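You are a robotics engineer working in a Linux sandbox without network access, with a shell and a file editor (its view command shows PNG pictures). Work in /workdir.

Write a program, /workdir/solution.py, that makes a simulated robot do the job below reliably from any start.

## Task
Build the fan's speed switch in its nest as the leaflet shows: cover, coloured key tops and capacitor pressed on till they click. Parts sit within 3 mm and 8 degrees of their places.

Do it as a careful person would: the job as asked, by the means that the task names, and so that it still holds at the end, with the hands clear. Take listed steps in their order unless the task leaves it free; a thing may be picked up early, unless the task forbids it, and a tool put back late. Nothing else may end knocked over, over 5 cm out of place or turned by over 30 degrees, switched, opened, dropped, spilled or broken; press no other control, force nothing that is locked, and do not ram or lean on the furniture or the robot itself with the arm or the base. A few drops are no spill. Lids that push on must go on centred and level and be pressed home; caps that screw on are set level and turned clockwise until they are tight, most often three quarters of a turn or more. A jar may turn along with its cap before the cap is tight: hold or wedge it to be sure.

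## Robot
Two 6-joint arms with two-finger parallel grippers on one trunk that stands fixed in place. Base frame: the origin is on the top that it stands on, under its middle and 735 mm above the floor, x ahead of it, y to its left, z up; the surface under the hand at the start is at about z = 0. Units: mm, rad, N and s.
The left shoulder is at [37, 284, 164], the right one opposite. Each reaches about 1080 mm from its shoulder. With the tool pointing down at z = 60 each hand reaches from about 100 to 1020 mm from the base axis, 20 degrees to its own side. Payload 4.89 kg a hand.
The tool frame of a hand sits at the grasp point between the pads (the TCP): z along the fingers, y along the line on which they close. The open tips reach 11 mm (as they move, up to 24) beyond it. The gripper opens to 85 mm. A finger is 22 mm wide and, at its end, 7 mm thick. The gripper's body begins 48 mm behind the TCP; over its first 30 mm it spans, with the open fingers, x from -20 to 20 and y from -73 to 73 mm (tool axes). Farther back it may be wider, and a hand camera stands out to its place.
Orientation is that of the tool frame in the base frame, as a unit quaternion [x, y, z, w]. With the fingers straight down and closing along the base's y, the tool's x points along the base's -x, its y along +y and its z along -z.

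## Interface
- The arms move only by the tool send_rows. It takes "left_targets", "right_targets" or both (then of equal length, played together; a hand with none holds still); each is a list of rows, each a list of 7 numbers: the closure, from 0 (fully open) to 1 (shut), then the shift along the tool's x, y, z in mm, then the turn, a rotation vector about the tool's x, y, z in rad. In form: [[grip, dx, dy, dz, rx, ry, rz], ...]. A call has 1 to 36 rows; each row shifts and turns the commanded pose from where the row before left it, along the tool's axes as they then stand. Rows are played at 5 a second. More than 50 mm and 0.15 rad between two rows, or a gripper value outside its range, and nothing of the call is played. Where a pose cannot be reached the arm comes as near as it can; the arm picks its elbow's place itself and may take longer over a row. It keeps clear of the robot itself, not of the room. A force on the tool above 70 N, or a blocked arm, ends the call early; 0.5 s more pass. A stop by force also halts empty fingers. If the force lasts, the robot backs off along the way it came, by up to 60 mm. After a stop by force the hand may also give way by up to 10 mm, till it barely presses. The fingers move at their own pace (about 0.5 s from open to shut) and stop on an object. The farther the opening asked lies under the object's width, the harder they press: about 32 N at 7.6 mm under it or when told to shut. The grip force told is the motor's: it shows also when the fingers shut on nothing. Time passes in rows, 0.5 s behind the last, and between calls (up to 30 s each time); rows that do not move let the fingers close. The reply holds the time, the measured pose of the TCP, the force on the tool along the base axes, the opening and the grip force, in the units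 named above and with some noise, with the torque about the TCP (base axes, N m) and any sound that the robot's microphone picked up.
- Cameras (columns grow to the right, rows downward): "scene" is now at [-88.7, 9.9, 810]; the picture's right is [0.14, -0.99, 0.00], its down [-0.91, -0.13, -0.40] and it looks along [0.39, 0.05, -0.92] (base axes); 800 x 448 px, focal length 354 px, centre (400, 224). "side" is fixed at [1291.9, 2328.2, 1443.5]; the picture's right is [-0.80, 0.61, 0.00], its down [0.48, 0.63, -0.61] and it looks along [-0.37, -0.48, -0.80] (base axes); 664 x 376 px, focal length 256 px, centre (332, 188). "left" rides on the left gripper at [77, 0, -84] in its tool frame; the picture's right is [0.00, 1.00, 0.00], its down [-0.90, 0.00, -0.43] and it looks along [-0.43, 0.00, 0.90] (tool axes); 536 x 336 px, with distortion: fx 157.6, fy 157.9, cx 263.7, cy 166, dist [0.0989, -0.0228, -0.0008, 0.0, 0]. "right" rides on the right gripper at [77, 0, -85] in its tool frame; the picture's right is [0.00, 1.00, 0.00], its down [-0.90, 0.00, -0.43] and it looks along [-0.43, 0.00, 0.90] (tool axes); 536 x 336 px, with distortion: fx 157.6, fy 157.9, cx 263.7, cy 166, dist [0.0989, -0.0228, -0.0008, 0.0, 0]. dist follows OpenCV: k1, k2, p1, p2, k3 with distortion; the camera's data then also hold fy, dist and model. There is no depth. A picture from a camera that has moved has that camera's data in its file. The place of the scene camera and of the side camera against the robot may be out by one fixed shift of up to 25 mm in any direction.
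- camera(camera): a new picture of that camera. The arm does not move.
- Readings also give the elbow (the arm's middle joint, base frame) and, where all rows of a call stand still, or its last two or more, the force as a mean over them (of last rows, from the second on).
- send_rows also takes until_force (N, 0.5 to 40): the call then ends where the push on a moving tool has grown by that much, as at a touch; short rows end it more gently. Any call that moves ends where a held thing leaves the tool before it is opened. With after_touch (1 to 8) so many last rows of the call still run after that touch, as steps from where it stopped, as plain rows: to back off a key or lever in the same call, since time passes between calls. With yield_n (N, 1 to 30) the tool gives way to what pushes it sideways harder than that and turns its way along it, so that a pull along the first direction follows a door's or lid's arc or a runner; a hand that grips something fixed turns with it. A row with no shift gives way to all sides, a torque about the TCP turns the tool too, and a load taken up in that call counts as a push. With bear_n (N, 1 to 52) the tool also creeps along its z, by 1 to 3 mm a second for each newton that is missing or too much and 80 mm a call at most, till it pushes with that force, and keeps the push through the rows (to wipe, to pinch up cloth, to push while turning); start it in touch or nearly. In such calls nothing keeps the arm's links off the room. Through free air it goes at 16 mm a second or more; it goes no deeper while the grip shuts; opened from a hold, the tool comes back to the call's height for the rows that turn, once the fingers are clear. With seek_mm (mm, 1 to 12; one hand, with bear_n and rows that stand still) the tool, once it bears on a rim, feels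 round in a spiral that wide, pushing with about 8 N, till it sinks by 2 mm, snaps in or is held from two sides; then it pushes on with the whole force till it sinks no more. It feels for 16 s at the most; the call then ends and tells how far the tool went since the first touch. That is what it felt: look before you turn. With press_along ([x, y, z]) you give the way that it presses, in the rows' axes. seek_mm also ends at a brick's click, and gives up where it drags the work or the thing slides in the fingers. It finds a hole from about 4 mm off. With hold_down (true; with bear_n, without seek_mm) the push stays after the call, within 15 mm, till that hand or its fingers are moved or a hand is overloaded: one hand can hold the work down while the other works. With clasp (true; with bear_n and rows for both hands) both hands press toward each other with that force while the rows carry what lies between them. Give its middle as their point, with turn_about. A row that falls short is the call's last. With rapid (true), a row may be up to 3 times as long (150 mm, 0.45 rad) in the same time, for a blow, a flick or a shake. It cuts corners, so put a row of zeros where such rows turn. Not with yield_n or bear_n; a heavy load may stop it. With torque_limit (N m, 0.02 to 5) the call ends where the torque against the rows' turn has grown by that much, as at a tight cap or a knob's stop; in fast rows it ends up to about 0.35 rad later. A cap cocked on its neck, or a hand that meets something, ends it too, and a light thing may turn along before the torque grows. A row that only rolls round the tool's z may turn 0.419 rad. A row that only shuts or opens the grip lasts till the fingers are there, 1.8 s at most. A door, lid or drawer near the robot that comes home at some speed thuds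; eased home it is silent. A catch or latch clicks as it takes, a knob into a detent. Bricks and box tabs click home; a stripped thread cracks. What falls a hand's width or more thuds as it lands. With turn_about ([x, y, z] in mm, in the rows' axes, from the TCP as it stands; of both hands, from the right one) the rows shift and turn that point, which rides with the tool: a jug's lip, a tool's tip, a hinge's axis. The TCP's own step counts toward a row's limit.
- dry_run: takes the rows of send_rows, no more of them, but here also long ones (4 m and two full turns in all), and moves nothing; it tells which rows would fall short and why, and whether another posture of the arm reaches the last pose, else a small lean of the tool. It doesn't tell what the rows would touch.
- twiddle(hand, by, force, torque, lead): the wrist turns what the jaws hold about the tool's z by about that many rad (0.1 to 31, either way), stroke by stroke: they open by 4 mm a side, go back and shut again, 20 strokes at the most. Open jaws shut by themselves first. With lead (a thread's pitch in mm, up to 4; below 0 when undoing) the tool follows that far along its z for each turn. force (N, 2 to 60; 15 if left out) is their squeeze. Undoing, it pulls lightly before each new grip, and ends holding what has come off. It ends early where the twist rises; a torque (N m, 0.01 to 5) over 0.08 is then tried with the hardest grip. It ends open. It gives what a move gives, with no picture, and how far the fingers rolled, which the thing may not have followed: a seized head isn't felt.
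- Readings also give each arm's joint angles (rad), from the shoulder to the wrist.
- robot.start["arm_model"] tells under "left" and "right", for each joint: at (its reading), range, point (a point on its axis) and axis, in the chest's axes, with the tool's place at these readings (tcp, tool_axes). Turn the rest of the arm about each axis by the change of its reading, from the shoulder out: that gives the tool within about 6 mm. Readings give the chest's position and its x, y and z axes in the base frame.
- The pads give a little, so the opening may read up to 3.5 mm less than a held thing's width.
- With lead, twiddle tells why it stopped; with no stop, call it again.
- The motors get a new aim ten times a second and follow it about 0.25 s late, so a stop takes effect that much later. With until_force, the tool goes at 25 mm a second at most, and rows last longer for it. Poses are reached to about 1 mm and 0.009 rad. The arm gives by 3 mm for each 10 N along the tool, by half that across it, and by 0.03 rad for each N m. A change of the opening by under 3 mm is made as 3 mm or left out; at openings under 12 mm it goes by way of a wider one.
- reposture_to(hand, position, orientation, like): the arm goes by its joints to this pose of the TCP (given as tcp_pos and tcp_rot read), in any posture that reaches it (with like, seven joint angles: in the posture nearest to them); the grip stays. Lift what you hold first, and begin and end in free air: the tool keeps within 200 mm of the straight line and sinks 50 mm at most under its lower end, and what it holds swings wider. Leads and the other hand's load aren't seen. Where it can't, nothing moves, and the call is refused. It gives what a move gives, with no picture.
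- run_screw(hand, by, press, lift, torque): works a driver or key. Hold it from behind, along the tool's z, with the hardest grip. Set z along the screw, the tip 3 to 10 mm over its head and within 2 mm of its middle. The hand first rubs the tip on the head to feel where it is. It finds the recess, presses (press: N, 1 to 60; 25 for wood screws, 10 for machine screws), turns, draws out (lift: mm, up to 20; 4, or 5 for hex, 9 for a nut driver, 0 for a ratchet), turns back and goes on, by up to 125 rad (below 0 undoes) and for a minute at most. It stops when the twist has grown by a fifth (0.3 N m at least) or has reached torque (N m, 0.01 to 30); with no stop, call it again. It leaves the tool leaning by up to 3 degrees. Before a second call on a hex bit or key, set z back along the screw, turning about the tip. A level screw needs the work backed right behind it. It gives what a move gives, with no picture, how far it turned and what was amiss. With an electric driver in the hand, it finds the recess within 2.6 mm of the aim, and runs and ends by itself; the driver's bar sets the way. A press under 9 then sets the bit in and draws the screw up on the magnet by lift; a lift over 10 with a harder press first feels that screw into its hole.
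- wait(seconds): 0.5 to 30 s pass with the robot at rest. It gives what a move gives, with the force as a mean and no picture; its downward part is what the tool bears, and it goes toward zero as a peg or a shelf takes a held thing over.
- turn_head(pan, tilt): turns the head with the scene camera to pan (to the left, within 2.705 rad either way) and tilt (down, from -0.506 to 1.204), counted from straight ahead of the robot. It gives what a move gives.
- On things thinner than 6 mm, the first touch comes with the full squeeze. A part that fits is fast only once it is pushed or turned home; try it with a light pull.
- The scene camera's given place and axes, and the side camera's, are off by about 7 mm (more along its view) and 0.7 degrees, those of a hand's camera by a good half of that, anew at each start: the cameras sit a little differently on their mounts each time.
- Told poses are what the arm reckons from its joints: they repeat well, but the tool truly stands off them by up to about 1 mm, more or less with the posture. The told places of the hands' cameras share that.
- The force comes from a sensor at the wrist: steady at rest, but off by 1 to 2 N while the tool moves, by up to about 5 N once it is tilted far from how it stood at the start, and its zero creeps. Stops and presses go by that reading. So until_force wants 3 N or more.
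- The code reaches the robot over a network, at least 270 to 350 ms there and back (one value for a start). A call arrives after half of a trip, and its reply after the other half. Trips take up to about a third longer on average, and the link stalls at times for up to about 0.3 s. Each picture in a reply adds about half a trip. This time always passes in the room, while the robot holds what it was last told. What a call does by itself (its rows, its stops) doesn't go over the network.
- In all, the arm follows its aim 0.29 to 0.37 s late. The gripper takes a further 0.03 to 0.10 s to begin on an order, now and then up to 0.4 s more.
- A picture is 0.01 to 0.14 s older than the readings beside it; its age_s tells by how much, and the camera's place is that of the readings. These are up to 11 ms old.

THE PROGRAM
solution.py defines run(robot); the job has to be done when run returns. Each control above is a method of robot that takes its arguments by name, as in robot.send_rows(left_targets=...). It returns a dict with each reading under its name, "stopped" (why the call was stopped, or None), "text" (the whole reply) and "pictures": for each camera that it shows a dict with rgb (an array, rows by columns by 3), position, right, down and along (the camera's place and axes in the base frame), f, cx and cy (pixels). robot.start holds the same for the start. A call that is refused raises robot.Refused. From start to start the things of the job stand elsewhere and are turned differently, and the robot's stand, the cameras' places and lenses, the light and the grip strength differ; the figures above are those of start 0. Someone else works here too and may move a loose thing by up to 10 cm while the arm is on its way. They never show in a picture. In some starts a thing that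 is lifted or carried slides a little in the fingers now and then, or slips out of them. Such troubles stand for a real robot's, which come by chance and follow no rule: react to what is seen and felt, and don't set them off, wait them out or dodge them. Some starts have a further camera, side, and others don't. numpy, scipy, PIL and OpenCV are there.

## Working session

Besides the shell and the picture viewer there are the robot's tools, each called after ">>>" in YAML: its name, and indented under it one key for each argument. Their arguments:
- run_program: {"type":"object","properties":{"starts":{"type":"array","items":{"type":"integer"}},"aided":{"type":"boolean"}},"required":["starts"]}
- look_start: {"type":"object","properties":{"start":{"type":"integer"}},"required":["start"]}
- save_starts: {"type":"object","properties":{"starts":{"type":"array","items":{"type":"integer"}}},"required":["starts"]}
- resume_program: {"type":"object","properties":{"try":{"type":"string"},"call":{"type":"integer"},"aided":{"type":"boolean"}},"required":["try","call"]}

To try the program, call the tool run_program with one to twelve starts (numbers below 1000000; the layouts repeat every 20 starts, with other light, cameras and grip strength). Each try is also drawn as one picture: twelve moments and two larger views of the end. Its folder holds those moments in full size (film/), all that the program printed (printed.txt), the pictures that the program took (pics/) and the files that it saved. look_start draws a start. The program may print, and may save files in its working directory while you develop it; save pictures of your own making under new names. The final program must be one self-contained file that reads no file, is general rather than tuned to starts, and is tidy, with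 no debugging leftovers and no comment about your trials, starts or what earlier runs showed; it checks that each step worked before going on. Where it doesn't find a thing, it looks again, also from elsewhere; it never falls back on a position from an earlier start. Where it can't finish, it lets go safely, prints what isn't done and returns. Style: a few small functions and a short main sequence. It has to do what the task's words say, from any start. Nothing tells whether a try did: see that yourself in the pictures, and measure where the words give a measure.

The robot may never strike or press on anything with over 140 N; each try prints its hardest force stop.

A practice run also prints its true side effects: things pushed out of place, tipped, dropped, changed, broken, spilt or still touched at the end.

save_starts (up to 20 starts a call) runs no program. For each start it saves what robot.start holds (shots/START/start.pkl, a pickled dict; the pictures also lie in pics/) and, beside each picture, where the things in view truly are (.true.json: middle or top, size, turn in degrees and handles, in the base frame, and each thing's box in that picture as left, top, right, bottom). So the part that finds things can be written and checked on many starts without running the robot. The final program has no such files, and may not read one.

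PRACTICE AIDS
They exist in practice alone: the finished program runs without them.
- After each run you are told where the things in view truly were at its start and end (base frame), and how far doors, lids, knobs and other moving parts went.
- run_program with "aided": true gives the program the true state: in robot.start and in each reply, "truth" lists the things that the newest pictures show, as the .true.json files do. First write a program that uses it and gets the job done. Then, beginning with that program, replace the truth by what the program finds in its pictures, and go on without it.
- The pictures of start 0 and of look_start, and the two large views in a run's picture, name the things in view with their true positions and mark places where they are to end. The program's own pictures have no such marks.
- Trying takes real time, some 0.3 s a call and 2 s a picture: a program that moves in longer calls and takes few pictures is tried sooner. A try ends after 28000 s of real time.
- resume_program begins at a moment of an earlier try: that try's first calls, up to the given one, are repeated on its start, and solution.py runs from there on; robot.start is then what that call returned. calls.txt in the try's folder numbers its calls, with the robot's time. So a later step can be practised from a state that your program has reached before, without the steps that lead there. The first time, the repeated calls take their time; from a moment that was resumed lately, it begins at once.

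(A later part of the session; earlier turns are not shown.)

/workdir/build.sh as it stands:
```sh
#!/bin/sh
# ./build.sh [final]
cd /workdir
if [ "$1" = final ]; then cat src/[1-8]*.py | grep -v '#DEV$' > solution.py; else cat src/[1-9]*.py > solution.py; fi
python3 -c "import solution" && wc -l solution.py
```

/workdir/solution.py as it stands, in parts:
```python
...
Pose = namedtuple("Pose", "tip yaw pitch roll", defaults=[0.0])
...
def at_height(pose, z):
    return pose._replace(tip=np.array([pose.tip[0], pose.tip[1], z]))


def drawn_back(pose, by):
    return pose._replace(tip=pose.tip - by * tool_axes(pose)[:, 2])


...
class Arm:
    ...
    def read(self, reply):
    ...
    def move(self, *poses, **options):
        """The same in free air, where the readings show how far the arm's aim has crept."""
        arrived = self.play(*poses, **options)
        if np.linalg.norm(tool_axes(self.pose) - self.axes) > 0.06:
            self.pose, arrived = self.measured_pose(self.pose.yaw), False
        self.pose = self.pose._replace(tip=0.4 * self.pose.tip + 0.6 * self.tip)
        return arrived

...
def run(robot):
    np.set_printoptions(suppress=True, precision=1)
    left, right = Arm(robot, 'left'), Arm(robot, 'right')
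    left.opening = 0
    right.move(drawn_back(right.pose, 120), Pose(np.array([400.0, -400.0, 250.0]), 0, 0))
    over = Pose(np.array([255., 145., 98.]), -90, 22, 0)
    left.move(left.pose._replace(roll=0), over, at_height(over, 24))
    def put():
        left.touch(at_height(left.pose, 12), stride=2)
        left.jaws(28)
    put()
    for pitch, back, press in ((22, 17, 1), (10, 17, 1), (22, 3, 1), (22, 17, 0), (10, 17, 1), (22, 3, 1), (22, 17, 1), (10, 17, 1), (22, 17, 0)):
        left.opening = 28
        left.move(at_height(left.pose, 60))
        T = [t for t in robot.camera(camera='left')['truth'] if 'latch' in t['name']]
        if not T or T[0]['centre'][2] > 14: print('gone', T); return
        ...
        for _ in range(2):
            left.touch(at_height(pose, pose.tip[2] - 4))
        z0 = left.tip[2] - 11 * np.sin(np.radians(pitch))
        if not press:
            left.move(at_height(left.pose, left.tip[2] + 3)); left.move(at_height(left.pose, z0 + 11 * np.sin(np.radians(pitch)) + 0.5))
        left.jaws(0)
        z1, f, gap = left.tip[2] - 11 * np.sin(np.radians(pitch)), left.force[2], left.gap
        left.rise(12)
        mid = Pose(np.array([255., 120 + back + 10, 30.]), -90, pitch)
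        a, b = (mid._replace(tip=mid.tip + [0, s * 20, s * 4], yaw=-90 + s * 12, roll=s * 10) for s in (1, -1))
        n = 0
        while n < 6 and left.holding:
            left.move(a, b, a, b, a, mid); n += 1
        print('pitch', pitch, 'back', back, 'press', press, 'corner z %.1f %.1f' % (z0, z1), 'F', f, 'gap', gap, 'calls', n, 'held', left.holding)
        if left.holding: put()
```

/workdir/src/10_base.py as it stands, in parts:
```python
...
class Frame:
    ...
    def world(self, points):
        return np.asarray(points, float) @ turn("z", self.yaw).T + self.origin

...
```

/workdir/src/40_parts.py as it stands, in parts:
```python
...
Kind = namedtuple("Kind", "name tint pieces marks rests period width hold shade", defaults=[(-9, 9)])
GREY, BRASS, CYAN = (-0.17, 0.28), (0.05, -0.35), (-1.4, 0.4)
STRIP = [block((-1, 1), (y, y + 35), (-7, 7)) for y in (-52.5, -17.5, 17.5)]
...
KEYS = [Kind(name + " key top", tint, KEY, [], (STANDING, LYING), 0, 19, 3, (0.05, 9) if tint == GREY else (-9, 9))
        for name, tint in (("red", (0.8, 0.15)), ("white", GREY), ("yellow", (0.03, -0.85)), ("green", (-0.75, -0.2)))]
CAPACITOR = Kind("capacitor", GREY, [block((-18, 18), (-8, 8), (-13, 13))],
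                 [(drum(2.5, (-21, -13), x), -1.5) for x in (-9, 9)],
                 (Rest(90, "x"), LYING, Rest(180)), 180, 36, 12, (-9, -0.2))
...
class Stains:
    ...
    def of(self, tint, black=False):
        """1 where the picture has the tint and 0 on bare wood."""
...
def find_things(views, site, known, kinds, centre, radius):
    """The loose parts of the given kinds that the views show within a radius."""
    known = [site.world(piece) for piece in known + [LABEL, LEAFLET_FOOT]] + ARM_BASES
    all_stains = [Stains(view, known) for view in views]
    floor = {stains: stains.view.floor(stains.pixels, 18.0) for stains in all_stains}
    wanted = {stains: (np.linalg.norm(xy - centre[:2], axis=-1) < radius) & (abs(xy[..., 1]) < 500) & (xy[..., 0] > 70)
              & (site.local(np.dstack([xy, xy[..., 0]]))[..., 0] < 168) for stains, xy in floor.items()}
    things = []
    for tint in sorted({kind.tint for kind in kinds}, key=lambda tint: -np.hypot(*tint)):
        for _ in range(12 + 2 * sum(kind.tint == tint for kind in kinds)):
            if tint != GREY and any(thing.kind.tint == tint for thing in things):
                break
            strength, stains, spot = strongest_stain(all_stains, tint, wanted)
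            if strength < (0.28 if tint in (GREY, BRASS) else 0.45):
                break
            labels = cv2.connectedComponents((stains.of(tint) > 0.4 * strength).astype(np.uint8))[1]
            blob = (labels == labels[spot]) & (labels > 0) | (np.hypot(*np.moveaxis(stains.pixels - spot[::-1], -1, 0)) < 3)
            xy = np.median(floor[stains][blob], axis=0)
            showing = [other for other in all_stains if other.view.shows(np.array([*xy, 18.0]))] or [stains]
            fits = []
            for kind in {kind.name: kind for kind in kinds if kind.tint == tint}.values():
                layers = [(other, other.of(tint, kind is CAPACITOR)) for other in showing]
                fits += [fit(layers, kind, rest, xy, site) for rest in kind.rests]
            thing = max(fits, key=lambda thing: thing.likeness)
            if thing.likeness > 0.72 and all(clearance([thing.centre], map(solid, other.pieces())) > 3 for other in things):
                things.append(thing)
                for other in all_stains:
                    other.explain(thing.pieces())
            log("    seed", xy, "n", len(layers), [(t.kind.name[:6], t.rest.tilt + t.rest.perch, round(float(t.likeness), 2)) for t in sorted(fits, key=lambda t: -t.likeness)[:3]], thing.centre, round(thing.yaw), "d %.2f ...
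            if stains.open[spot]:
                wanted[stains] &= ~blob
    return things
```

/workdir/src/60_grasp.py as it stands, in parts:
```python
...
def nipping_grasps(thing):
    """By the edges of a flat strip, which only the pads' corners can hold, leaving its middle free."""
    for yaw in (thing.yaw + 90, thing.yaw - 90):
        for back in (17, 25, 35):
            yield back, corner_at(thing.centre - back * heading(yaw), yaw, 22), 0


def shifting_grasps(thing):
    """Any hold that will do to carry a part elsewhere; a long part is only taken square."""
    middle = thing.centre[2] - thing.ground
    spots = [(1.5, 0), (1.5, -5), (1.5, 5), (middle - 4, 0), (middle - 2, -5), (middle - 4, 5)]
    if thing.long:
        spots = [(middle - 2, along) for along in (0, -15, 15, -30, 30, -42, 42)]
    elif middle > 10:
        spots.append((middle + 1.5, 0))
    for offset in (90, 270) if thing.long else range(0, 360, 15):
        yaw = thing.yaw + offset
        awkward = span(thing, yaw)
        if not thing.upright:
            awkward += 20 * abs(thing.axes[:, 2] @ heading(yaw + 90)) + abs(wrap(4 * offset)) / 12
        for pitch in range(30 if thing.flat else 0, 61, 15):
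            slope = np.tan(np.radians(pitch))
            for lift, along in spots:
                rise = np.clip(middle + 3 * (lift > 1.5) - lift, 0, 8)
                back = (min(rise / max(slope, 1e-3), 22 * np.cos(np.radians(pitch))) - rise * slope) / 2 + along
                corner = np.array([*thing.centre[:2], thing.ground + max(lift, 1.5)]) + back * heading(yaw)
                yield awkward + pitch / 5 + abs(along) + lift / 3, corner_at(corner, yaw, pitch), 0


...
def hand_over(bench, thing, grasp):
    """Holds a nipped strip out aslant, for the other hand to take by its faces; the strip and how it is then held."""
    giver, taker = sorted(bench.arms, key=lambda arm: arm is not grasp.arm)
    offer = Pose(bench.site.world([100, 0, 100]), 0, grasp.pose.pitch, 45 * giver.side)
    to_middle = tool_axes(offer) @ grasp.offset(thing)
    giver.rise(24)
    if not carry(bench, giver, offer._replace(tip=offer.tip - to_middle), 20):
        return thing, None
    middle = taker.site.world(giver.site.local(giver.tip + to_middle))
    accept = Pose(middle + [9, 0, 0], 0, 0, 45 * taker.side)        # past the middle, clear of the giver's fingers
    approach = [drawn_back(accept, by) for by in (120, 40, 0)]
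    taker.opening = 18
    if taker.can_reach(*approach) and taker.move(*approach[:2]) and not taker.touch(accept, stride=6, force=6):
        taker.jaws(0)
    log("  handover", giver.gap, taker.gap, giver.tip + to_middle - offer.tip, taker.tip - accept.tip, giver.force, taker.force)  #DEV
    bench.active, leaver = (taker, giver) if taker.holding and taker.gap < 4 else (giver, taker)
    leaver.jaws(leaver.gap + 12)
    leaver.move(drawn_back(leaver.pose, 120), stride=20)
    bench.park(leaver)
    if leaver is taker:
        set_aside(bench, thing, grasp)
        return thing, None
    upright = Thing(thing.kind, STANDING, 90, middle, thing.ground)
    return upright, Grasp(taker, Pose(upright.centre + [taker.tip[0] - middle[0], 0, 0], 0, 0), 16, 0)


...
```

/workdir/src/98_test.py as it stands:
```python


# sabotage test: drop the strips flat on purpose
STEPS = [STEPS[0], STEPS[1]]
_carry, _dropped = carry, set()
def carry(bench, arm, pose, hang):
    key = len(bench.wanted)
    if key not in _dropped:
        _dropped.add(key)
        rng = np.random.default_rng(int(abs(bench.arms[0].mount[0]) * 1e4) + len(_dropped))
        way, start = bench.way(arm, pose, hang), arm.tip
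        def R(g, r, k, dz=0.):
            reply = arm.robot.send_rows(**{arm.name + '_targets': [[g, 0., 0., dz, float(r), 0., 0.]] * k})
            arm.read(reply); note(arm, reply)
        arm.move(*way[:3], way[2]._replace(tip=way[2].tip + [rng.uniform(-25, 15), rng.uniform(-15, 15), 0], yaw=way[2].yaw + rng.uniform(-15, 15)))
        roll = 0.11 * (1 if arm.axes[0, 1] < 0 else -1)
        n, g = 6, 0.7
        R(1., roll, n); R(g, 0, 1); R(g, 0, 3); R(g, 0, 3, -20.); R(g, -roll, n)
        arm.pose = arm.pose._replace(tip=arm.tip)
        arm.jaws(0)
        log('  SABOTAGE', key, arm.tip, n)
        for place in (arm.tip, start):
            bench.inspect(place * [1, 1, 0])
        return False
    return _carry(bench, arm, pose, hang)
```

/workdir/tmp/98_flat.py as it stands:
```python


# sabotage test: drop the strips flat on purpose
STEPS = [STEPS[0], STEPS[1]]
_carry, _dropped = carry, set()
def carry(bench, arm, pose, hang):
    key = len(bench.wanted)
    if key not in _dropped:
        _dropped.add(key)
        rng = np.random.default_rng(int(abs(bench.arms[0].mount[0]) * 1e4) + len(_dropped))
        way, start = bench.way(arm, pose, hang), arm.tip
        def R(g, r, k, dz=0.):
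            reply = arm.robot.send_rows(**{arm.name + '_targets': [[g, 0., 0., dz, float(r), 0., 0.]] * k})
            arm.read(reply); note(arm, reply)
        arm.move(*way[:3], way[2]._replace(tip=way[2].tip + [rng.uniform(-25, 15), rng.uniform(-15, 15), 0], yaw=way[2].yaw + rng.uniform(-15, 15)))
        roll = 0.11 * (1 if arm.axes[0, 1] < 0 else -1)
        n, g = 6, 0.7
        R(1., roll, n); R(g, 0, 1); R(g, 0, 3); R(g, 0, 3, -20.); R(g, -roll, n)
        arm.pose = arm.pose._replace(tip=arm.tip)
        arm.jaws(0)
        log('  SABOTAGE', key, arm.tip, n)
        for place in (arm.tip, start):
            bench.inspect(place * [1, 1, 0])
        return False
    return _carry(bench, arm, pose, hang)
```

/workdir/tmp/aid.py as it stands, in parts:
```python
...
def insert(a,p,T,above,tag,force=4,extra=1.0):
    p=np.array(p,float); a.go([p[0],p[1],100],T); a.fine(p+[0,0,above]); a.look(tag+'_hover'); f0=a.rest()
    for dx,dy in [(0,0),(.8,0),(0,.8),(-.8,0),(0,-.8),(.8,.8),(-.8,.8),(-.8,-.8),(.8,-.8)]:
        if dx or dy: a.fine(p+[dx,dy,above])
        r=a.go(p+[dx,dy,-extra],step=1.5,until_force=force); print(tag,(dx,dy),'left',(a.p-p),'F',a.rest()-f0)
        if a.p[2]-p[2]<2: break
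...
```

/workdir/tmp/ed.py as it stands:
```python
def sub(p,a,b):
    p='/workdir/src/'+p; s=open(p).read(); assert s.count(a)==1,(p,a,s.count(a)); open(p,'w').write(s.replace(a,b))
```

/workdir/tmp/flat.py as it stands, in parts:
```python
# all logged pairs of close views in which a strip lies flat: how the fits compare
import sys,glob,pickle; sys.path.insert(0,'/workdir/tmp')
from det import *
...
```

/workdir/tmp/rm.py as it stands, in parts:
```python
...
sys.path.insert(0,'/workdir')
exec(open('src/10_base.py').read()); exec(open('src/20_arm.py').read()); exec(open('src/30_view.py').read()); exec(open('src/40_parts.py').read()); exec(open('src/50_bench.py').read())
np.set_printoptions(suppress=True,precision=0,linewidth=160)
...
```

>>> resume_program:
  try: "034_start413"
  call: 166
  aided: true

```text
start 413: the program ran to its end; ended at 293 s after 7 calls; force stops 0; side effects: none; picture: runs/044_start413/film.png
truly, at the start (base frame, mm): latch bar middle [430.0, 240.0, 19.0], turned -90.0 degrees; contact strip middle [375.0, 240.0, 19.0], turned -90.0 degrees; key plunger middle [232.0, -116.0, 29.0], turned 30.0 degrees; key plunger middle [252.0, -192.0, 29.0], turned -45.0 degrees; red key top middle [464.0, 39.0, 19.0], turned 173.0 degrees; white key top middle [458.0, 116.0, 19.0], turned 103.0 degrees; yellow key top middle [509.0, -196.0, 19.0], turned 67.0 degrees; green key top middle [474.0, -265.0, 19.0], turned 57.0 degrees; switch cover middle [410.0, -260.0, 25.0], turned -93.0 degrees; run capacitor middle [448.0, 361.0, 20.0], turned 180.0 degrees; speed switch leaflet middle [632.0, 50.0, 133.0], turned -90.0 degrees; speed switch board middle [360.0, 50.0, 11.0], turned -90.0 degrees; switch housing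 middle [360.0, 30.0, 29.0], turned -90.0 degrees
truly, at the end (base frame, mm): latch bar middle [331.0, 107.0, 20.0], turned -104.0 degrees; contact strip middle [346.0, 49.0, 24.0], turned -90.0 degrees; key plunger middle [232.0, -116.0, 29.0], turned 30.0 degrees; key spring middle [249.0, 323.0, 24.0], turned 65.0 degrees; key plunger middle [299.0, -300.0, 29.0], turned -38.0 degrees; key spring middle [285.0, -65.0, 24.0], turned 87.0 degrees; key plunger middle [252.0, -192.0, 29.0], turned -45.0 degrees; key spring middle [291.0, 224.0, 24.0], turned -142.0 degrees; key plunger middle [222.0, -313.0, 29.0], turned 9.0 degrees; red key top middle [464.0, 39.0, 19.0], turned 173.0 degrees; white key top middle [458.0, 116.0, 19.0], turned 103.0 degrees; yellow key top middle [509.0, -196.0, 19.0], turned 67.0 degrees; green key top middle [474.0, -265.0, 19.0], turned 57.0 degrees; switch cover middle [410.0, -260.0, 25.0], turned -93.0 degrees; run capacitor middle [448.0, 361.0, 20.0], turned -178.0 degrees; speed switch board middle [360.0, 50.0, 11.0], turned -90.0 degrees
gone [{'name': 'latch bar', 'centre': [331.0, 107.0, 20.0], 'size': [105.0, 2.0, 14.0], 'yaw': -104.0, 'tilt': 110, 'foot_top_z': [12.0, 29.0]}]
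```

```bash
cd /workdir; python3 - <<'E'
s=open('solution.py').read()
s=s.replace("""    right.move(drawn_back(right.pose, 120), Pose(np.array([400.0, -400.0, 250.0]), 0, 0))
    over = Pose(np.array([255., 145., 98.]), -90, 22, 0)
    left.move(left.pose._replace(roll=0), over, at_height(over, 24))
""","""    over = Pose(np.array([475., 265., 70.]), -90, 22, 0)
    left.move(left.pose._replace(tip=left.pose.tip + [0, 40, 0]), over, at_height(over, 22))
""").replace("[255., 120 + back + 10, 30.]","[475., 240 + back + 10, 30.]").replace("yaw=-90 + s * 12, roll=s * 10","yaw=-90 + s * 8, roll=s * 6")
open('solution.py','w').write(s)
E
python3 -c "import solution"; grep -c "475" solution.py
```

```text
2
```

>>> resume_program:
  try: "034_start413"
  call: 166
  aided: true

```text
start 413: the program ran to its end; ended at 528 s after 109 calls; force stops 0; side effects: none; picture: runs/045_start413/film.png
truly, at the start (base frame, mm): latch bar middle [430.0, 240.0, 19.0], turned -90.0 degrees; contact strip middle [375.0, 240.0, 19.0], turned -90.0 degrees; key plunger middle [232.0, -116.0, 29.0], turned 30.0 degrees; key plunger middle [252.0, -192.0, 29.0], turned -45.0 degrees; red key top middle [464.0, 39.0, 19.0], turned 173.0 degrees; white key top middle [458.0, 116.0, 19.0], turned 103.0 degrees; yellow key top middle [509.0, -196.0, 19.0], turned 67.0 degrees; green key top middle [474.0, -265.0, 19.0], turned 57.0 degrees; switch cover middle [410.0, -260.0, 25.0], turned -93.0 degrees; run capacitor middle [448.0, 361.0, 20.0], turned 180.0 degrees; speed switch leaflet middle [632.0, 50.0, 133.0], turned -90.0 degrees; speed switch board middle [360.0, 50.0, 11.0], turned -90.0 degrees; switch housing middle [360.0, 30.0, 29.0], turned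 -90.0 degrees
truly, at the end (base frame, mm): latch bar middle [467.0, 227.0, 13.0], turned -94.0 degrees; contact strip middle [346.0, 49.0, 24.0], turned -90.0 degrees; key plunger middle [232.0, -116.0, 29.0], turned 30.0 degrees; key spring middle [249.0, 323.0, 24.0], turned 65.0 degrees; key plunger middle [252.0, -192.0, 29.0], turned -45.0 degrees; key spring middle [291.0, 224.0, 24.0], turned -142.0 degrees; red key top middle [464.0, 39.0, 19.0], turned 173.0 degrees; white key top middle [458.0, 116.0, 19.0], turned 103.0 degrees; yellow key top middle [509.0, -196.0, 19.0], turned 67.0 degrees; switch cover middle [410.0, -260.0, 25.0], turned -93.0 degrees; run capacitor middle [448.0, 361.0, 20.0], turned -179.0 degrees; switch housing middle [360.0, 30.0, 29.0], turned -90.0 degrees; speed switch leaflet middle [632.0, 50.0, 133.0], turned -90.0 degrees; speed switch board middle [360.0, 50.0, 11.0], turned -90.0 degrees
pitch 22 back 17 press 1 corner z 11.2 11.6 F 1.9 gap 14.0 calls 4 held False
pitch 10 back 17 press 1 corner z 11.3 11.8 F 1.5 gap 14.0 calls 6 held True
pitch 22 back 3 press 1 corner z 11.3 12.4 F 3.1 gap 13.7 calls 2 held False
pitch 22 back 17 press 0 corner z 11.3 12.1 F 2.0 gap 14.0 calls 1 held False
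pitch 10 back 17 press 1 corner z 11.4 11.9 F 2.8 gap 14.0 calls 6 held True
pitch 22 back 3 press 1 corner z 11.0 11.5 F 2.1 gap 14.0 calls 1 held False
pitch 22 back 17 press 1 corner z 11.3 11.8 F 2.4 gap 14.0 calls 6 held True
pitch 10 back 17 press 1 corner z 11.1 12.0 F 2.6 gap 13.7 calls 5 held False
pitch 22 back 17 press 0 corner z 11.2 12.2 F 0.8 gap 13.2 calls 2 held False
```

```bash
cd /workdir; python3 - <<'E'
import sys; sys.path.insert(0,'tmp')
from ed import sub
sub('60_grasp.py', "yaw, 22), 0", "yaw, 10), 0")
sub('60_grasp.py', "range(30 if thing.flat else 0, 61, 15)", "range(10 if thing.flat else 0, 61, 15)")
sub('60_grasp.py', "bench.site.world([100, 0, 100])", "bench.site.world([100, 130 * giver.side, 100])")
sub('40_parts.py', "GREY, BRASS, CYAN = (-0.17, 0.28), (0.05, -0.35), (-1.4, 0.4)", "GREY, BRASS, YELLOW, CYAN = (-0.17, 0.28), (0.05, -0.35), (0.03, -0.85), (-1.4, 0.4)")
sub('40_parts.py', '("yellow", (0.03, -0.85))', '("yellow", YELLOW)')
sub('40_parts.py', '''            for kind in {kind.name: kind for kind in kinds if kind.tint == tint}.values():
                layers = [(other, other.of(tint, kind is CAPACITOR)) for other in showing]
''', '''            for kind in candidates.values():
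                layers = [(other, other.of(kind.tint, kind is CAPACITOR)) for other in showing]
''')
sub('40_parts.py', '''        for _ in range(12 + 2 * sum(kind.tint == tint for kind in kinds)):
''', '''        candidates = {kind.name: kind for kind in kinds if kind.tint == tint or (kind.tint, tint) == (BRASS, YELLOW)}
        for _ in range(12 + 2 * sum(kind.tint == tint for kind in kinds)):
''')
sub('40_parts.py', '''            thing = max(fits, key=lambda thing: thing.likeness)
''', '''            thing = max(fits, key=lambda thing: thing.likeness + 0.05 * thing.long)     # a piece of a long part may pass for a small one
''')
E
grep -n "a piece of a long" src/40_parts.py | awk '{print length($0)}'; python3 - <<'E'
import sys; sys.path.insert(0,'/workdir/tmp')
from ed import sub
sub('40_parts.py', '''            thing = max(fits, key=lambda thing: thing.likeness + 0.05 * thing.long)     # a piece of a long part may pass for a small one
''', '''            # A stretch of a long part can pass for a small one, but not the other way round.
            thing = max(fits, key=lambda thing: thing.likeness + 0.05 * thing.long)
''')
E
OMP_NUM_THREADS=1 timeout 500 python3 tmp/flat.py all | grep -v "lat z13"; python3 tmp/det.py 038_start421:58,59:LATCH 038_start421:60,61:LATCH| cut -c1-330
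```

```text
141
39 39
ok  029_117:35 con z20 [0.77, 0.84, 0.7, 0.61] con90:0.84
ok  029_117:37 con z20 [0.8, 0.86, 0.73, 0.71] con90:0.86 con0:0.85
ok  029_117:41 con z13 [0.7, 0.92, 0.7, 0.72] con90:0.92
ok  030_206:44 lat z20 [0.82, 0.84, 0.72, 0.75] lat0:0.84 lat90:0.84
ok  030_206:46 lat z20 [0.89, 0.82, 0.73, 0.75] lat0:0.89 lat90:0.83
ok  038_427:37 con z13 [0.74, 0.92, 0.68, 0.66] con90:0.92 lat0:0.87
ok  038_427:39 con z13 [0.74, 0.92, 0.72, 0.72] con90:0.92 lat0:0.99
ok  038_427:41 con z13 [0.71, 0.93, 0.72, 0.73] con90:0.93
ok  038_438:37 con z18 [0.77, 0.91, 0.73, 0.72] con90:0.91 lat0:0.95
ok  038_438:49 con z18 [0.8, 0.87, 0.7, 0.66] con90:0.87 lat0:0.98
038_start421:58,59:LATCH [417.0, 29.0, 18.0] -34.0 94 [('latch bar', (90, 'y', 0), array([417. ,  26.2,  11.7]), np.float32(0.88)), ('white key top', (0, 'y', 0), array([466.5, -58.8,  17.2]), np.float32(0.98))]
    (0, 'y', 0) [414.97  29.5   17.7 ] 61.7 0.71
    (90, 'y', 0) [416.7   26.35  11.7 ] 57.1 0.89
    (7, 'x', 0) [417.57  33.21  24.05] 55.2 0.73
    (0, 'y', 9) [413.89  36.59  26.7 ] 60.1 0.73
038_start421:60,61:LATCH [417.0, 29.0, 18.0] -34.0 94 [('latch bar', (90, 'y', 0), array([443.5,   7.8,  11.7]), np.float32(0.93))]
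    (0, 'y', 0) [444.34  15.45  17.7 ] 61.3 0.82
    (90, 'y', 0) [443.29   7.97  11.7 ] 59.7 0.91
    (7, 'x', 0) [420.02  35.65  24.05] 54.8 0.77
    (0, 'y', 9) [420.64  38.09  26.7 ] 61.8 0.77
```

```bash
cd /workdir; mv src/98_test.py tmp/98_flat.py; ./build.sh; sed -n '50,70p' tmp/replay.py; time OMP_NUM_THREADS=1 M='g[2]<=1' timeout 570 python3 tmp/replay.py runs/033_start31[2-9] runs/032_start30[0-9] > tmp/rep_new.txt 2>&1; cut -c1-260 tmp/rep_new.txt | grep -c . ; grep -o "FALSE [a-z]* [a-z]*" tmp/rep_new.txt | sort | uniq -c;  grep -o "MISS [a-z]* [a-z]*" tmp/rep_new.txt | sort | uniq -c; grep -o "FALSE \(latch\|contact\)[^]]*\][ 0-9.]*" tmp/rep_new.txt; tail -n 22 tmp/rep_new.txt | cut -c1-120 | grep -v "^runs\|^033\|^032\|^start"
```

```text
1214 solution.py
    R=Pool(os.cpu_count()).map(one,G,1)
    n=0
    for g,out,_ in R:
        if out:
            n+=1
            if n<=int(os.environ.get('E',40)): print(g[0][5:],g[1][0],len(g[1]),g[2],out)
    print(len(G),'groups',n,'with faults')
    st=[s for r in R for s in r[2]]
    for k in sorted({s[:2] for s in st}):
        a=np.array([s[2:] for s in st if s[:2]==k]); print(k,len(a),'like min %.2f med %.2f  err med %.1f max %.1f'%(a[:,0].min(),np.median(a[:,0]),np.median(a[:,1]),a[:,1].max()))
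16
57 groups 0 with faults
('capaci', False) 3 like min 0.85 med 0.85  err med 4.2 max 5.0
('capaci', True) 18 like min 0.84 med 0.95  err med 4.4 max 5.5
('contac', False) 18 like min 1.09 med 1.11  err med 0.7 max 1.4
('contac', True) 18 like min 0.93 med 1.04  err med 0.5 max 1.4
('cover', True) 18 like min 0.95 med 0.97  err med 0.9 max 1.6
('green ', True) 18 like min 0.96 med 0.97  err med 0.9 max 1.7
('latch ', False) 38 like min 0.87 med 1.01  err med 0.7 max 1.5
('latch ', True) 18 like min 0.94 med 1.02  err med 0.5 max 1.4
('plunge', True) 72 like min 0.78 med 0.96  err med 1.0 max 2.5
('red ke', False) 1 like min 0.98 med 0.98  err med 0.3 max 0.3
('red ke', True) 18 like min 0.96 med 0.97  err med 0.6 max 1.3
('spring', False) 1 like min 0.94 med 0.94  err med 0.3 max 0.3
('spring', True) 72 like min 0.83 med 0.95  err med 0.7 max 1.3
('white ', True) 18 like min 0.93 med 0.96  err med 0.9 max 1.5
('yellow', True) 18 like min 0.95 med 0.97  err med 0.5 max 1.4
real	7m8.354s
user	13m46.051s
sys	0m2.382s
```

```bash
cd /workdir; cp tmp/98_flat.py src/98_test.py; ./build.sh
```

```text
1239 solution.py
```

>>> run_program:
  starts: [421,427,438,423,431,433,422,434]
  aided: true

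```text
start 421: the program ran to its end; ended at 396 s after 232 calls; force stops 0; side effects: none; picture: runs/046_start421/film.png
truly, at the start (base frame, mm): latch bar middle [430.0, 240.0, 19.0], turned -90.0 degrees; contact strip middle [375.0, 240.0, 19.0], turned -90.0 degrees; white key top middle [496.0, 36.0, 19.0], turned 3.0 degrees; yellow key top middle [416.0, -313.0, 19.0], turned 13.0 degrees; switch cover middle [462.0, -214.0, 25.0], turned -47.0 degrees; run capacitor middle [410.0, 433.0, 20.0], turned 95.0 degrees; speed switch leaflet middle [632.0, 50.0, 133.0], turned -90.0 degrees
truly, at the end (base frame, mm): latch bar middle [374.0, 49.0, 24.0], turned -90.0 degrees; contact strip middle [345.0, 50.0, 24.0], turned 90.0 degrees; key plunger middle [185.0, -163.0, 17.0], turned 104.0 degrees; key plunger middle [295.0, -219.0, 29.0], turned -168.0 degrees; key plunger middle [241.0, -199.0, 29.0], turned -132.0 degrees; key spring middle [273.0, -53.0, 24.0], turned -78.0 degrees; key plunger middle [277.0, -325.0, 29.0], turned -105.0 degrees; red key top middle [337.0, 226.0, 19.0], turned 101.0 degrees; white key top middle [496.0, 36.0, 19.0], turned 3.0 degrees; yellow key top middle [416.0, -313.0, 19.0], turned 13.0 degrees; green key top middle [357.0, -265.0, 19.0], turned 37.0 degrees; switch cover middle [462.0, -214.0, 25.0], turned -47.0 degrees; run capacitor middle [410.0, 433.0, 20.0], turned 98.0 degrees; speed switch board middle [360.0, 50.0, 11.0], turned -90.0 degrees
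real 1125 s

start 427: the program ran to its end; ended at 723 s after 481 calls; force stops 1, the hardest at 70 N; side effects: none; picture: runs/046_start427/film.png
truly, at the start (base frame, mm): latch bar middle [430.0, 140.0, 19.0], turned -90.0 degrees; contact strip middle [375.0, 140.0, 19.0], turned -90.0 degrees; key plunger middle [281.0, -317.0, 29.0], turned 112.0 degrees; key plunger middle [224.0, -244.0, 29.0], turned -82.0 degrees; key plunger middle [298.0, -387.0, 29.0], turned -15.0 degrees; key plunger middle [227.0, -419.0, 29.0], turned 160.0 degrees; red key top middle [414.0, -268.0, 19.0], turned 155.0 degrees; white key top middle [464.0, -120.0, 19.0], turned -50.0 degrees; yellow key top middle [345.0, -300.0, 19.0], turned -90.0 degrees; green key top middle [486.0, -279.0, 19.0], turned 163.0 degrees; switch cover middle [464.0, -370.0, 25.0], turned 38.0 degrees; run capacitor middle [425.0, 303.0, 20.0], turned -28.0 degrees; speed switch leaflet middle [632.0, -50.0, 133.0], turned -90.0 degrees; speed switch board middle [360.0, -50.0, 11.0], turned -90.0 degrees; switch housing middle [360.0, -70.0, 29.0], turned -90.0 degrees
truly, at the end (base frame, mm): latch bar middle [306.0, -229.0, 13.0], turned 38.0 degrees; contact strip middle [346.0, -51.0, 24.0], turned -90.0 degrees; key plunger middle [281.0, -317.0, 29.0], turned 112.0 degrees; key plunger middle [224.0, -244.0, 29.0], turned -82.0 degrees; key plunger middle [298.0, -387.0, 29.0], turned -15.0 degrees; key plunger middle [227.0, -419.0, 29.0], turned 160.0 degrees; red key top middle [414.0, -268.0, 19.0], turned 155.0 degrees; white key top middle [464.0, -120.0, 19.0], turned -50.0 degrees; yellow key top middle [345.0, -300.0, 19.0], turned -90.0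 degrees; green key top middle [486.0, -279.0, 19.0], turned 163.0 degrees; switch cover middle [464.0, -370.0, 25.0], turned 38.0 degrees; run capacitor middle [425.0, 303.0, 20.0], turned -32.0 degrees; switch housing middle [361.0, -70.0, 29.0], turned -90.0 degrees; speed switch board middle [360.0, -50.0, 11.0], turned -90.0 degrees
Stopped: the latch bar could not be brought into its seat. Not fitted: latch bar
real 2113 s

start 438: the program ran to its end; ended at 460 s after 264 calls; force stops 0; side effects: none; picture: runs/046_start438/film.png
truly, at the start (base frame, mm): latch bar middle [430.0, 240.0, 19.0], turned -90.0 degrees; contact strip middle [375.0, 240.0, 19.0], turned -90.0 degrees; key spring middle [275.0, 411.0, 24.0], turned -75.0 degrees; key plunger middle [283.0, -52.0, 29.0], turned 113.0 degrees; key plunger middle [288.0, -245.0, 29.0], turned 65.0 degrees; key spring middle [291.0, 363.0, 24.0], turned 28.0 degrees; red key top middle [498.0, -1.0, 19.0], turned -23.0 degrees; white key top middle [477.0, -60.0, 19.0], turned 63.0 degrees; yellow key top middle [447.0, -213.0, 19.0], turned -145.0 degrees; green key top middle [371.0, -197.0, 19.0], turned 98.0 degrees; switch cover middle [363.0, -330.0, 25.0], turned -17.0 degrees; run capacitor middle [496.0, 273.0, 20.0], turned 71.0 degrees; speed switch leaflet middle [638.0, 72.0, 133.0], turned -90.0 degrees; switch housing middle [360.0, 30.0, 29.0], turned -90.0 degrees; speed switch board middle [360.0, 50.0, 11.0], turned -90.0 degrees
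truly, at the end (base frame, mm): latch bar middle [374.0, 50.0, 24.0], turned 90.0 degrees; contact strip middle [345.0, 50.0, 24.0], turned -90.0 degrees; key plunger middle [283.0, -52.0, 29.0], turned 113.0 degrees; key plunger middle [226.0, -125.0, 29.0], turned 15.0 degrees; key plunger middle [288.0, -245.0, 29.0], turned 65.0 degrees; red key top middle [498.0, -1.0, 19.0], turned -23.0 degrees; white key top middle [477.0, -60.0, 19.0], turned 63.0 degrees; yellow key top middle [447.0, -213.0, 19.0], turned -145.0 degrees; green key top middle [371.0, -197.0, 19.0], turned 98.0 degrees; switch cover middle [363.0, -330.0, 25.0], turned -17.0 degrees; run capacitor middle [496.0, 273.0, 20.0], turned 74.0 degrees; speed switch board middle [360.0, 50.0, 11.0], turned -90.0 degrees; speed switch leaflet middle [638.0, 72.0, 133.0], turned -90.0 degrees
real 1273 s

start 423: the program ran to its end; ended at 545 s after 332 calls; force stops 0; side effects: none; picture: runs/046_start423/film.png
truly, at the start (base frame, mm): latch bar middle [380.0, 190.0, 19.0], turned -90.0 degrees; contact strip middle [325.0, 190.0, 19.0], turned -90.0 degrees; key plunger middle [240.0, -126.0, 29.0], turned 6.0 degrees; key plunger middle [223.0, -357.0, 29.0], turned -173.0 degrees; red key top middle [404.0, -51.0, 19.0], turned -139.0 degrees; white key top middle [451.0, -33.0, 19.0], turned -55.0 degrees; yellow key top middle [341.0, -377.0, 19.0], turned 134.0 degrees; green key top middle [316.0, -261.0, 19.0], turned 150.0 degrees; switch cover middle [385.0, -220.0, 25.0], turned -90.0 degrees; run capacitor middle [324.0, 392.0, 20.0], turned -36.0 degrees; speed switch leaflet middle [582.0, 0.0, 133.0], turned -90.0 degrees; speed switch board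 middle [310.0, 0.0, 11.0], turned -90.0 degrees; switch housing middle [310.0, -20.0, 29.0], turned -90.0 degrees
truly, at the end (base frame, mm): latch bar middle [324.0, 1.0, 24.0], turned -90.0 degrees; contact strip middle [295.0, 0.0, 24.0], turned -90.0 degrees; key plunger middle [240.0, -126.0, 29.0], turned 6.0 degrees; key plunger middle [223.0, -357.0, 29.0], turned -173.0 degrees; red key top middle [404.0, -51.0, 19.0], turned -139.0 degrees; white key top middle [451.0, -33.0, 19.0], turned -55.0 degrees; yellow key top middle [341.0, -377.0, 19.0], turned 134.0 degrees; green key top middle [316.0, -261.0, 19.0], turned 150.0 degrees; switch cover middle [385.0, -220.0, 25.0], turned -90.0 degrees; run capacitor middle [324.0, 392.0, 20.0], turned -39.0 degrees
real 1481 s

start 431: the program ran to its end; ended at 451 s after 274 calls; force stops 0; side effects: none; picture: runs/046_start431/film.png
truly, at the start (base frame, mm): latch bar middle [430.0, 190.0, 19.0], turned -90.0 degrees; contact strip middle [375.0, 190.0, 19.0], turned -90.0 degrees; key plunger middle [236.0, -163.0, 29.0], turned 29.0 degrees; key plunger middle [304.0, -369.0, 29.0], turned -64.0 degrees; key spring middle [310.0, 288.0, 24.0], turned 79.0 degrees; key plunger middle [188.0, -213.0, 17.0], turned -169.0 degrees; key plunger middle [215.0, -298.0, 29.0], turned -28.0 degrees; red key top middle [464.0, -55.0, 19.0], turned -107.0 degrees; white key top middle [435.0, -175.0, 19.0], turned 128.0 degrees; yellow key top middle [483.0, -229.0, 19.0], turned -84.0 degrees; green key top middle [514.0, -280.0, 19.0], turned 120.0 degrees; switch cover middle [393.0, -365.0, 25.0], turned 155.0 degrees; run capacitor middle [326.0, 336.0, 20.0], turned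 -150.0 degrees; speed switch leaflet middle [632.0, 0.0, 133.0], turned -90.0 degrees; switch housing middle [360.0, -20.0, 29.0], turned -90.0 degrees; speed switch board middle [360.0, 0.0, 11.0], turned -90.0 degrees
truly, at the end (base frame, mm): latch bar middle [374.0, -1.0, 24.0], turned 90.0 degrees; contact strip middle [345.0, 0.0, 24.0], turned -90.0 degrees; key plunger middle [236.0, -163.0, 29.0], turned 29.0 degrees; key plunger middle [304.0, -369.0, 29.0], turned -64.0 degrees; key plunger middle [188.0, -213.0, 17.0], turned -169.0 degrees; key plunger middle [215.0, -298.0, 29.0], turned -28.0 degrees; red key top middle [464.0, -55.0, 19.0], turned -107.0 degrees; white key top middle [435.0, -175.0, 19.0], turned 128.0 degrees; yellow key top middle [483.0, -229.0, 19.0], turned -84.0 degrees; green key top middle [514.0, -280.0, 19.0], turned 120.0 degrees; switch cover middle [393.0, -365.0, 25.0], turned 155.0 degrees; run capacitor middle [326.0, 336.0, 20.0], turned -149.0 degrees
real 1239 s

start 433: the program ran to its end; ended at 756 s after 450 calls; force stops 0; side effects: none; picture: runs/046_start433/film.png
truly, at the start (base frame, mm): latch bar middle [430.0, 240.0, 19.0], turned -90.0 degrees; contact strip middle [375.0, 240.0, 19.0], turned -90.0 degrees; key spring middle [193.0, 368.0, 12.0], turned 102.0 degrees; key plunger middle [232.0, -116.0, 29.0], turned 30.0 degrees; key plunger middle [299.0, -300.0, 29.0], turned -38.0 degrees; key plunger middle [252.0, -192.0, 29.0], turned -45.0 degrees; key plunger middle [222.0, -313.0, 29.0], turned 9.0 degrees; red key top middle [464.0, 39.0, 19.0], turned 173.0 degrees; white key top middle [458.0, 116.0, 19.0], turned 103.0 degrees; yellow key top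 middle [509.0, -196.0, 19.0], turned 67.0 degrees; green key top middle [474.0, -265.0, 19.0], turned 57.0 degrees; switch cover middle [410.0, -260.0, 25.0], turned -93.0 degrees; run capacitor middle [448.0, 361.0, 20.0], turned 180.0 degrees; speed switch leaflet middle [632.0, 50.0, 133.0], turned -90.0 degrees; switch housing middle [360.0, 30.0, 29.0], turned -90.0 degrees; speed switch board middle [360.0, 50.0, 11.0], turned -90.0 degrees
truly, at the end (base frame, mm): latch bar middle [374.0, 50.0, 24.0], turned 90.0 degrees; contact strip middle [345.0, 50.0, 24.0], turned 90.0 degrees; key plunger middle [232.0, -116.0, 29.0], turned 30.0 degrees; key plunger middle [299.0, -300.0, 29.0], turned -38.0 degrees; key spring middle [285.0, -65.0, 24.0], turned 87.0 degrees; key plunger middle [252.0, -192.0, 29.0], turned -45.0 degrees; key plunger middle [222.0, -313.0, 29.0], turned 9.0 degrees; red key top middle [464.0, 39.0, 19.0], turned 173.0 degrees; white key top middle [458.0, 116.0, 19.0], turned 103.0 degrees; yellow key top middle [509.0, -196.0, 19.0], turned 67.0 degrees; green key top middle [474.0, -265.0, 19.0], turned 57.0 degrees; switch cover middle [410.0, -260.0, 25.0], turned -93.0 degrees; run capacitor middle [448.0, 361.0, 20.0], turned -178.0 degrees; speed switch board middle [360.0, 50.0, 11.0], turned -90.0 degrees
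real 1983 s

start 422: the program ran to its end; ended at 348 s after 222 calls; force stops 0; side effects: none; picture: runs/046_start422/film.png
truly, at the start (base frame, mm): latch bar middle [380.0, 190.0, 19.0], turned -90.0 degrees; contact strip middle [325.0, 190.0, 19.0], turned -90.0 degrees; key plunger middle [204.0, -249.0, 29.0], turned 4.0 degrees; key plunger middle [249.0, -243.0, 29.0], turned -168.0 degrees; key plunger middle [129.0, -165.0, 17.0], turned 94.0 degrees; red key top middle [451.0, -22.0, 19.0], turned -164.0 degrees; white key top middle [373.0, -100.0, 19.0], turned -52.0 degrees; yellow key top middle [294.0, -268.0, 19.0], turned 113.0 degrees; green key top middle [306.0, -390.0, 19.0], turned 63.0 degrees; switch cover middle [346.0, -255.0, 25.0], turned -91.0 degrees; run capacitor middle [408.0, 320.0, 20.0], turned -127.0 degrees; speed switch leaflet middle [582.0, 0.0, 133.0], turned -90.0 degrees
truly, at the end (base frame, mm): latch bar middle [324.0, -1.0, 24.0], turned -90.0 degrees; contact strip middle [295.0, 0.0, 24.0], turned -90.0 degrees; key plunger middle [204.0, -249.0, 29.0], turned 4.0 degrees; key plunger middle [249.0, -243.0, 29.0], turned -168.0 degrees; key plunger middle [129.0, -165.0, 17.0], turned 94.0 degrees; red key top middle [451.0, -22.0, 19.0], turned -164.0 degrees; white key top middle [373.0, -100.0, 19.0], turned -52.0 degrees; yellow key top middle [294.0, -268.0, 19.0], turned 113.0 degrees; green key top middle [306.0, -390.0, 19.0], turned 63.0 degrees; switch cover middle [346.0, -255.0, 25.0], turned -91.0 degrees; run capacitor middle [408.0, 320.0, 20.0], turned -128.0 degrees
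real 1032 s

start 434: the program ran to its end; ended at 394 s after 223 calls; force stops 0; side effects: none; picture: runs/046_start434/film.png
truly, at the start (base frame, mm): latch bar middle [430.0, 240.0, 19.0], turned -90.0 degrees; contact strip middle [375.0, 240.0, 19.0], turned -90.0 degrees; key plunger middle [302.0, -45.0, 29.0], turned 38.0 degrees; key spring middle [294.0, 276.0, 24.0], turned 87.0 degrees; red key top middle [452.0, -49.0, 19.0], turned 59.0 degrees; white key top middle [451.0, -119.0, 19.0], turned -64.0 degrees; yellow key top middle [410.0, -319.0, 19.0], turned 52.0 degrees; green key top middle [373.0, -276.0, 19.0], turned -172.0 degrees; switch cover middle [466.0, -255.0, 25.0], turned -10.0 degrees; run capacitor middle [338.0, 301.0, 20.0], turned -163.0 degrees; speed switch leaflet middle [636.0, 66.0, 133.0], turned -91.0 degrees; switch housing middle [360.0, 30.0, 29.0], turned -90.0 degrees; speed switch board middle [360.0, 50.0, 11.0], turned -90.0 degrees
truly, at the end (base frame, mm): latch bar middle [374.0, 49.0, 24.0], turned -90.0 degrees; contact strip middle [345.0, 50.0, 24.0], turned -90.0 degrees; key plunger middle [302.0, -45.0, 29.0], turned 38.0 degrees; key plunger middle [240.0, -206.0, 29.0], turned -72.0 degrees; key spring middle [294.0, 276.0, 24.0], turned 87.0 degrees; key plunger middle [235.0, -73.0, 29.0], turned 75.0 degrees; key plunger middle [249.0, -324.0, 29.0], turned -92.0 degrees; red key top middle [452.0, -49.0, 19.0], turned 59.0 degrees; white key top middle [451.0, -119.0, 19.0], turned -64.0 degrees; yellow key top middle [410.0, -319.0, 19.0], turned 52.0 degrees; green key top middle [373.0, -276.0, 19.0], turned -172.0 degrees; switch cover middle [466.0,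 -255.0, 25.0], turned -10.0 degrees; run capacitor middle [338.0, 301.0, 20.0], turned -162.0 degrees; speed switch board middle [360.0, 50.0, 11.0], turned -90.0 degrees; speed switch leaflet middle [636.0, 66.0, 133.0], turned -91.0 degrees
real 1080 s
```

```bash
cd /workdir; rm src/98_test.py; f() { W=150 ./sh 046_start$1 1 400 | awk '/SABOT/{f=1} f' | grep -v "\.\.\.(\|probe" | sed 's/ ERR .* tilt/ t/; s/ F \[.*//; s/^\[\([0-9]*\) [0-9]*s\] */\1 /; s/gripped/grip/; s/latch bar/lat/; s/contact strip/con/; s/  */ /g' | cut -c1-${2:-95}; }; echo == 427; f 427 130 | tail -n +9 | head -48; grep -H "handover" runs/046_*/log.txt | cut -c15-90 | sed 's/log.txt//'
```

```text
== 427
186 con y0+0 [421.2 63.5 18.4] 46.9 l 0.82 t 17
191 grip left [421.2 63.5 18.4] yaw -43 pitch 0 gap 2.0 open 10
195 seated [ 0.3 -0.3 0.3] click False
204 lat y0+0 [260.1 -47.9 18.4] 23.1 l 0.91 t 0
208 grip left [260.1 -47.9 18.4] yaw 113 pitch 0 gap 2.0 open 16
210 >> ['left hand out of reach, approached as far as the arm can: row 1 (row 1: joint 6 at its end (1 is at the shoulder); short 
215 SABOTAGE 15 [249.4 -63.8 133.5] 6
216 RESYNC Pose(tip=array([400., 400., 250.]), yaw=0, pitch=0, roll=0.0) Pose(tip=array([404.1, 397.9, 12.2]), yaw=np.float64(4.28
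234 lat y90+0 [269.5 -50.5 11.9] 32.2 l 0.92 t 90
240 >> ['stopped in row 1 (right hand): FORCE at 70 N
240 grip right [272.3 -55. 14.3] yaw 122 pitch 10 gap 3.7 open 28
244 DROPPED at [ 301.5 -232.8 26.9]
262 lat y90+0 [269.3 -51.6 11.9] 32.4 l 0.92 t 90
268 grip right [272.2 -56.1 14.3] yaw 122 pitch 10 gap 0.0 open 28
268 not taken [0.5 1.3 0.1] 0.0
277 lat y90+0 [273. -48.3 11.9] 31.9 l 0.93 t 90
283 grip right [275.9 -52.8 14.3] yaw 122 pitch 10 gap 0.0 open 28
283 not taken [ 0.1 0.8 -0.2] 0.0
292 lat y90+0 [280.6 -44.3 11.9] 28.1 l 0.92 t 90
298 grip right [283.1 -49. 14.3] yaw 118 pitch 10 gap 13.3 open 28
302 set aside True [ 301.1 -232.5 14.2] yaw 38 pitch 10 at [ 1. -0.1 -0.2] gap 13.3
311 lat y90+0 [ 305.6 -229.5 11.9] 127.7 l 0.93 t 90
317 grip right [ 301.4 -232.7 14.3] yaw 38 pitch 10 gap 13.9 open 28
321 set aside True [ 301.4 -232.3 13.8] yaw 38 pitch 10 at [ 0.4 0.5 -0.6] gap 13.9
330 lat y90+0 [ 305.9 -228.6 11.9] 128.4 l 0.92 t 90
336 grip right [ 301.7 -231.9 14.3] yaw 38 pitch 10 gap 13.9 open 28
340 set aside True [ 301.3 -232.4 13.7] yaw 38 pitch 10 at [-0.2 -0.2 -0.6] gap 13.9
349 lat y90+0 [ 303.4 -229.7 11.9] 127.6 l 0.93 t 90
355 grip right [ 299.2 -233. 14.3] yaw 38 pitch 10 gap 13.9 open 28
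359 set aside True [ 301.3 -232.4 13.6] yaw 38 pitch 10 at [-0.1 0.3 -0.2] gap 13.9
368 lat y90+0 [ 305.1 -228.9 11.9] 128.3 l 0.92 t 90
374 grip right [ 301. -232.2 14.3] yaw 38 pitch 10 gap 13.6 open 28
378 set aside True [ 301.5 -232.2 14.1] yaw 38 pitch 10 at [-0.3 0.3 -0.5] gap 13.6
387 lat y90+0 [ 305.2 -229.2 11.9] 127.7 l 0.93 t 90
393 grip right [ 301. -232.4 14.3] yaw 38 pitch 10 gap 13.6 open 28
397 set aside True [ 301.3 -232.3 13.8] yaw 38 pitch 10 at [ 0.7 0.6 -0.4] gap 13.6
406 lat y90+0 [ 305.6 -229.3 11.9] 128.0 l 0.92 t 90
412 grip right [ 301.4 -232.6 14.3] yaw 38 pitch 10 gap 13.9 open 28
416 set aside True [ 300.8 -232.7 13.8] yaw 38 pitch 10 at [-0.5 0. -0.7] gap 13.9
425 lat y90+0 [ 304.5 -229.1 11.9] 127.9 l 0.93 t 90
431 grip right [ 300.3 -232.4 14.3] yaw 38 pitch 10 gap 13.9 open 28
435 set aside True [ 301.5 -232.2 13.7] yaw 38 pitch 10 at [-0.2 0.1 -0.6] gap 13.9
444 lat y90+0 [ 304.4 -229.6 11.9] 127.5 l 0.92 t 90
450 grip right [ 300.2 -232.9 14.3] yaw 37 pitch 10 gap 13.9 open 28
454 set aside True [ 301.1 -232.5 13.9] yaw 38 pitch 10 at [-0.5 -0.3 -0.4] gap 13.9
463 lat y90+0 [ 304.5 -229.7 11.9] 128.0 l 0.93 t 90
469 grip right [ 300.3 -232.9 14.3] yaw 38 pitch 10 gap 13.6 open 28
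473 set aside True [ 301.3 -232.4 14. ] yaw 38 pitch 10 at [ 0.2 -0.2 -0.5] gap 13.6
421/:[217 363s]   handover 14.1 2.1 [ 0.4 -0.   0.1] [ 0.3 -0.1 -2.4]
423/:[314 506s]   handover 14.0 2.2 [0.3 0.  0.3] [-0.7  0.4  0.3] [ 
431/:[189 294s]   handover 14.1 2.0 [ 0.2 -0.1  1.1] [-0.   0.1 -0.2]
433/:[264 440s]   handover 14.0 18.0 [0.5 0.3 0.7] [ 0.3 -2.7  3.4] [
433/:[373 617s]   handover 14.0 2.0 [0.2 0.3 0.2] [-1.5  0.1  0.6] [-
433/:[435 723s]   handover 14.0 2.0 [1.  0.2 0.1] [-1.6  0.2  0.3] [-
434/:[154 265s]   handover 13.9 2.4 [-0.1 -0.4  0.3] [-1.   1.3  2. ]
438/:[198 342s]   handover 14.0 1.9 [ 0.4 -0.   0.5] [0.6 0.1 0.6] [-
```

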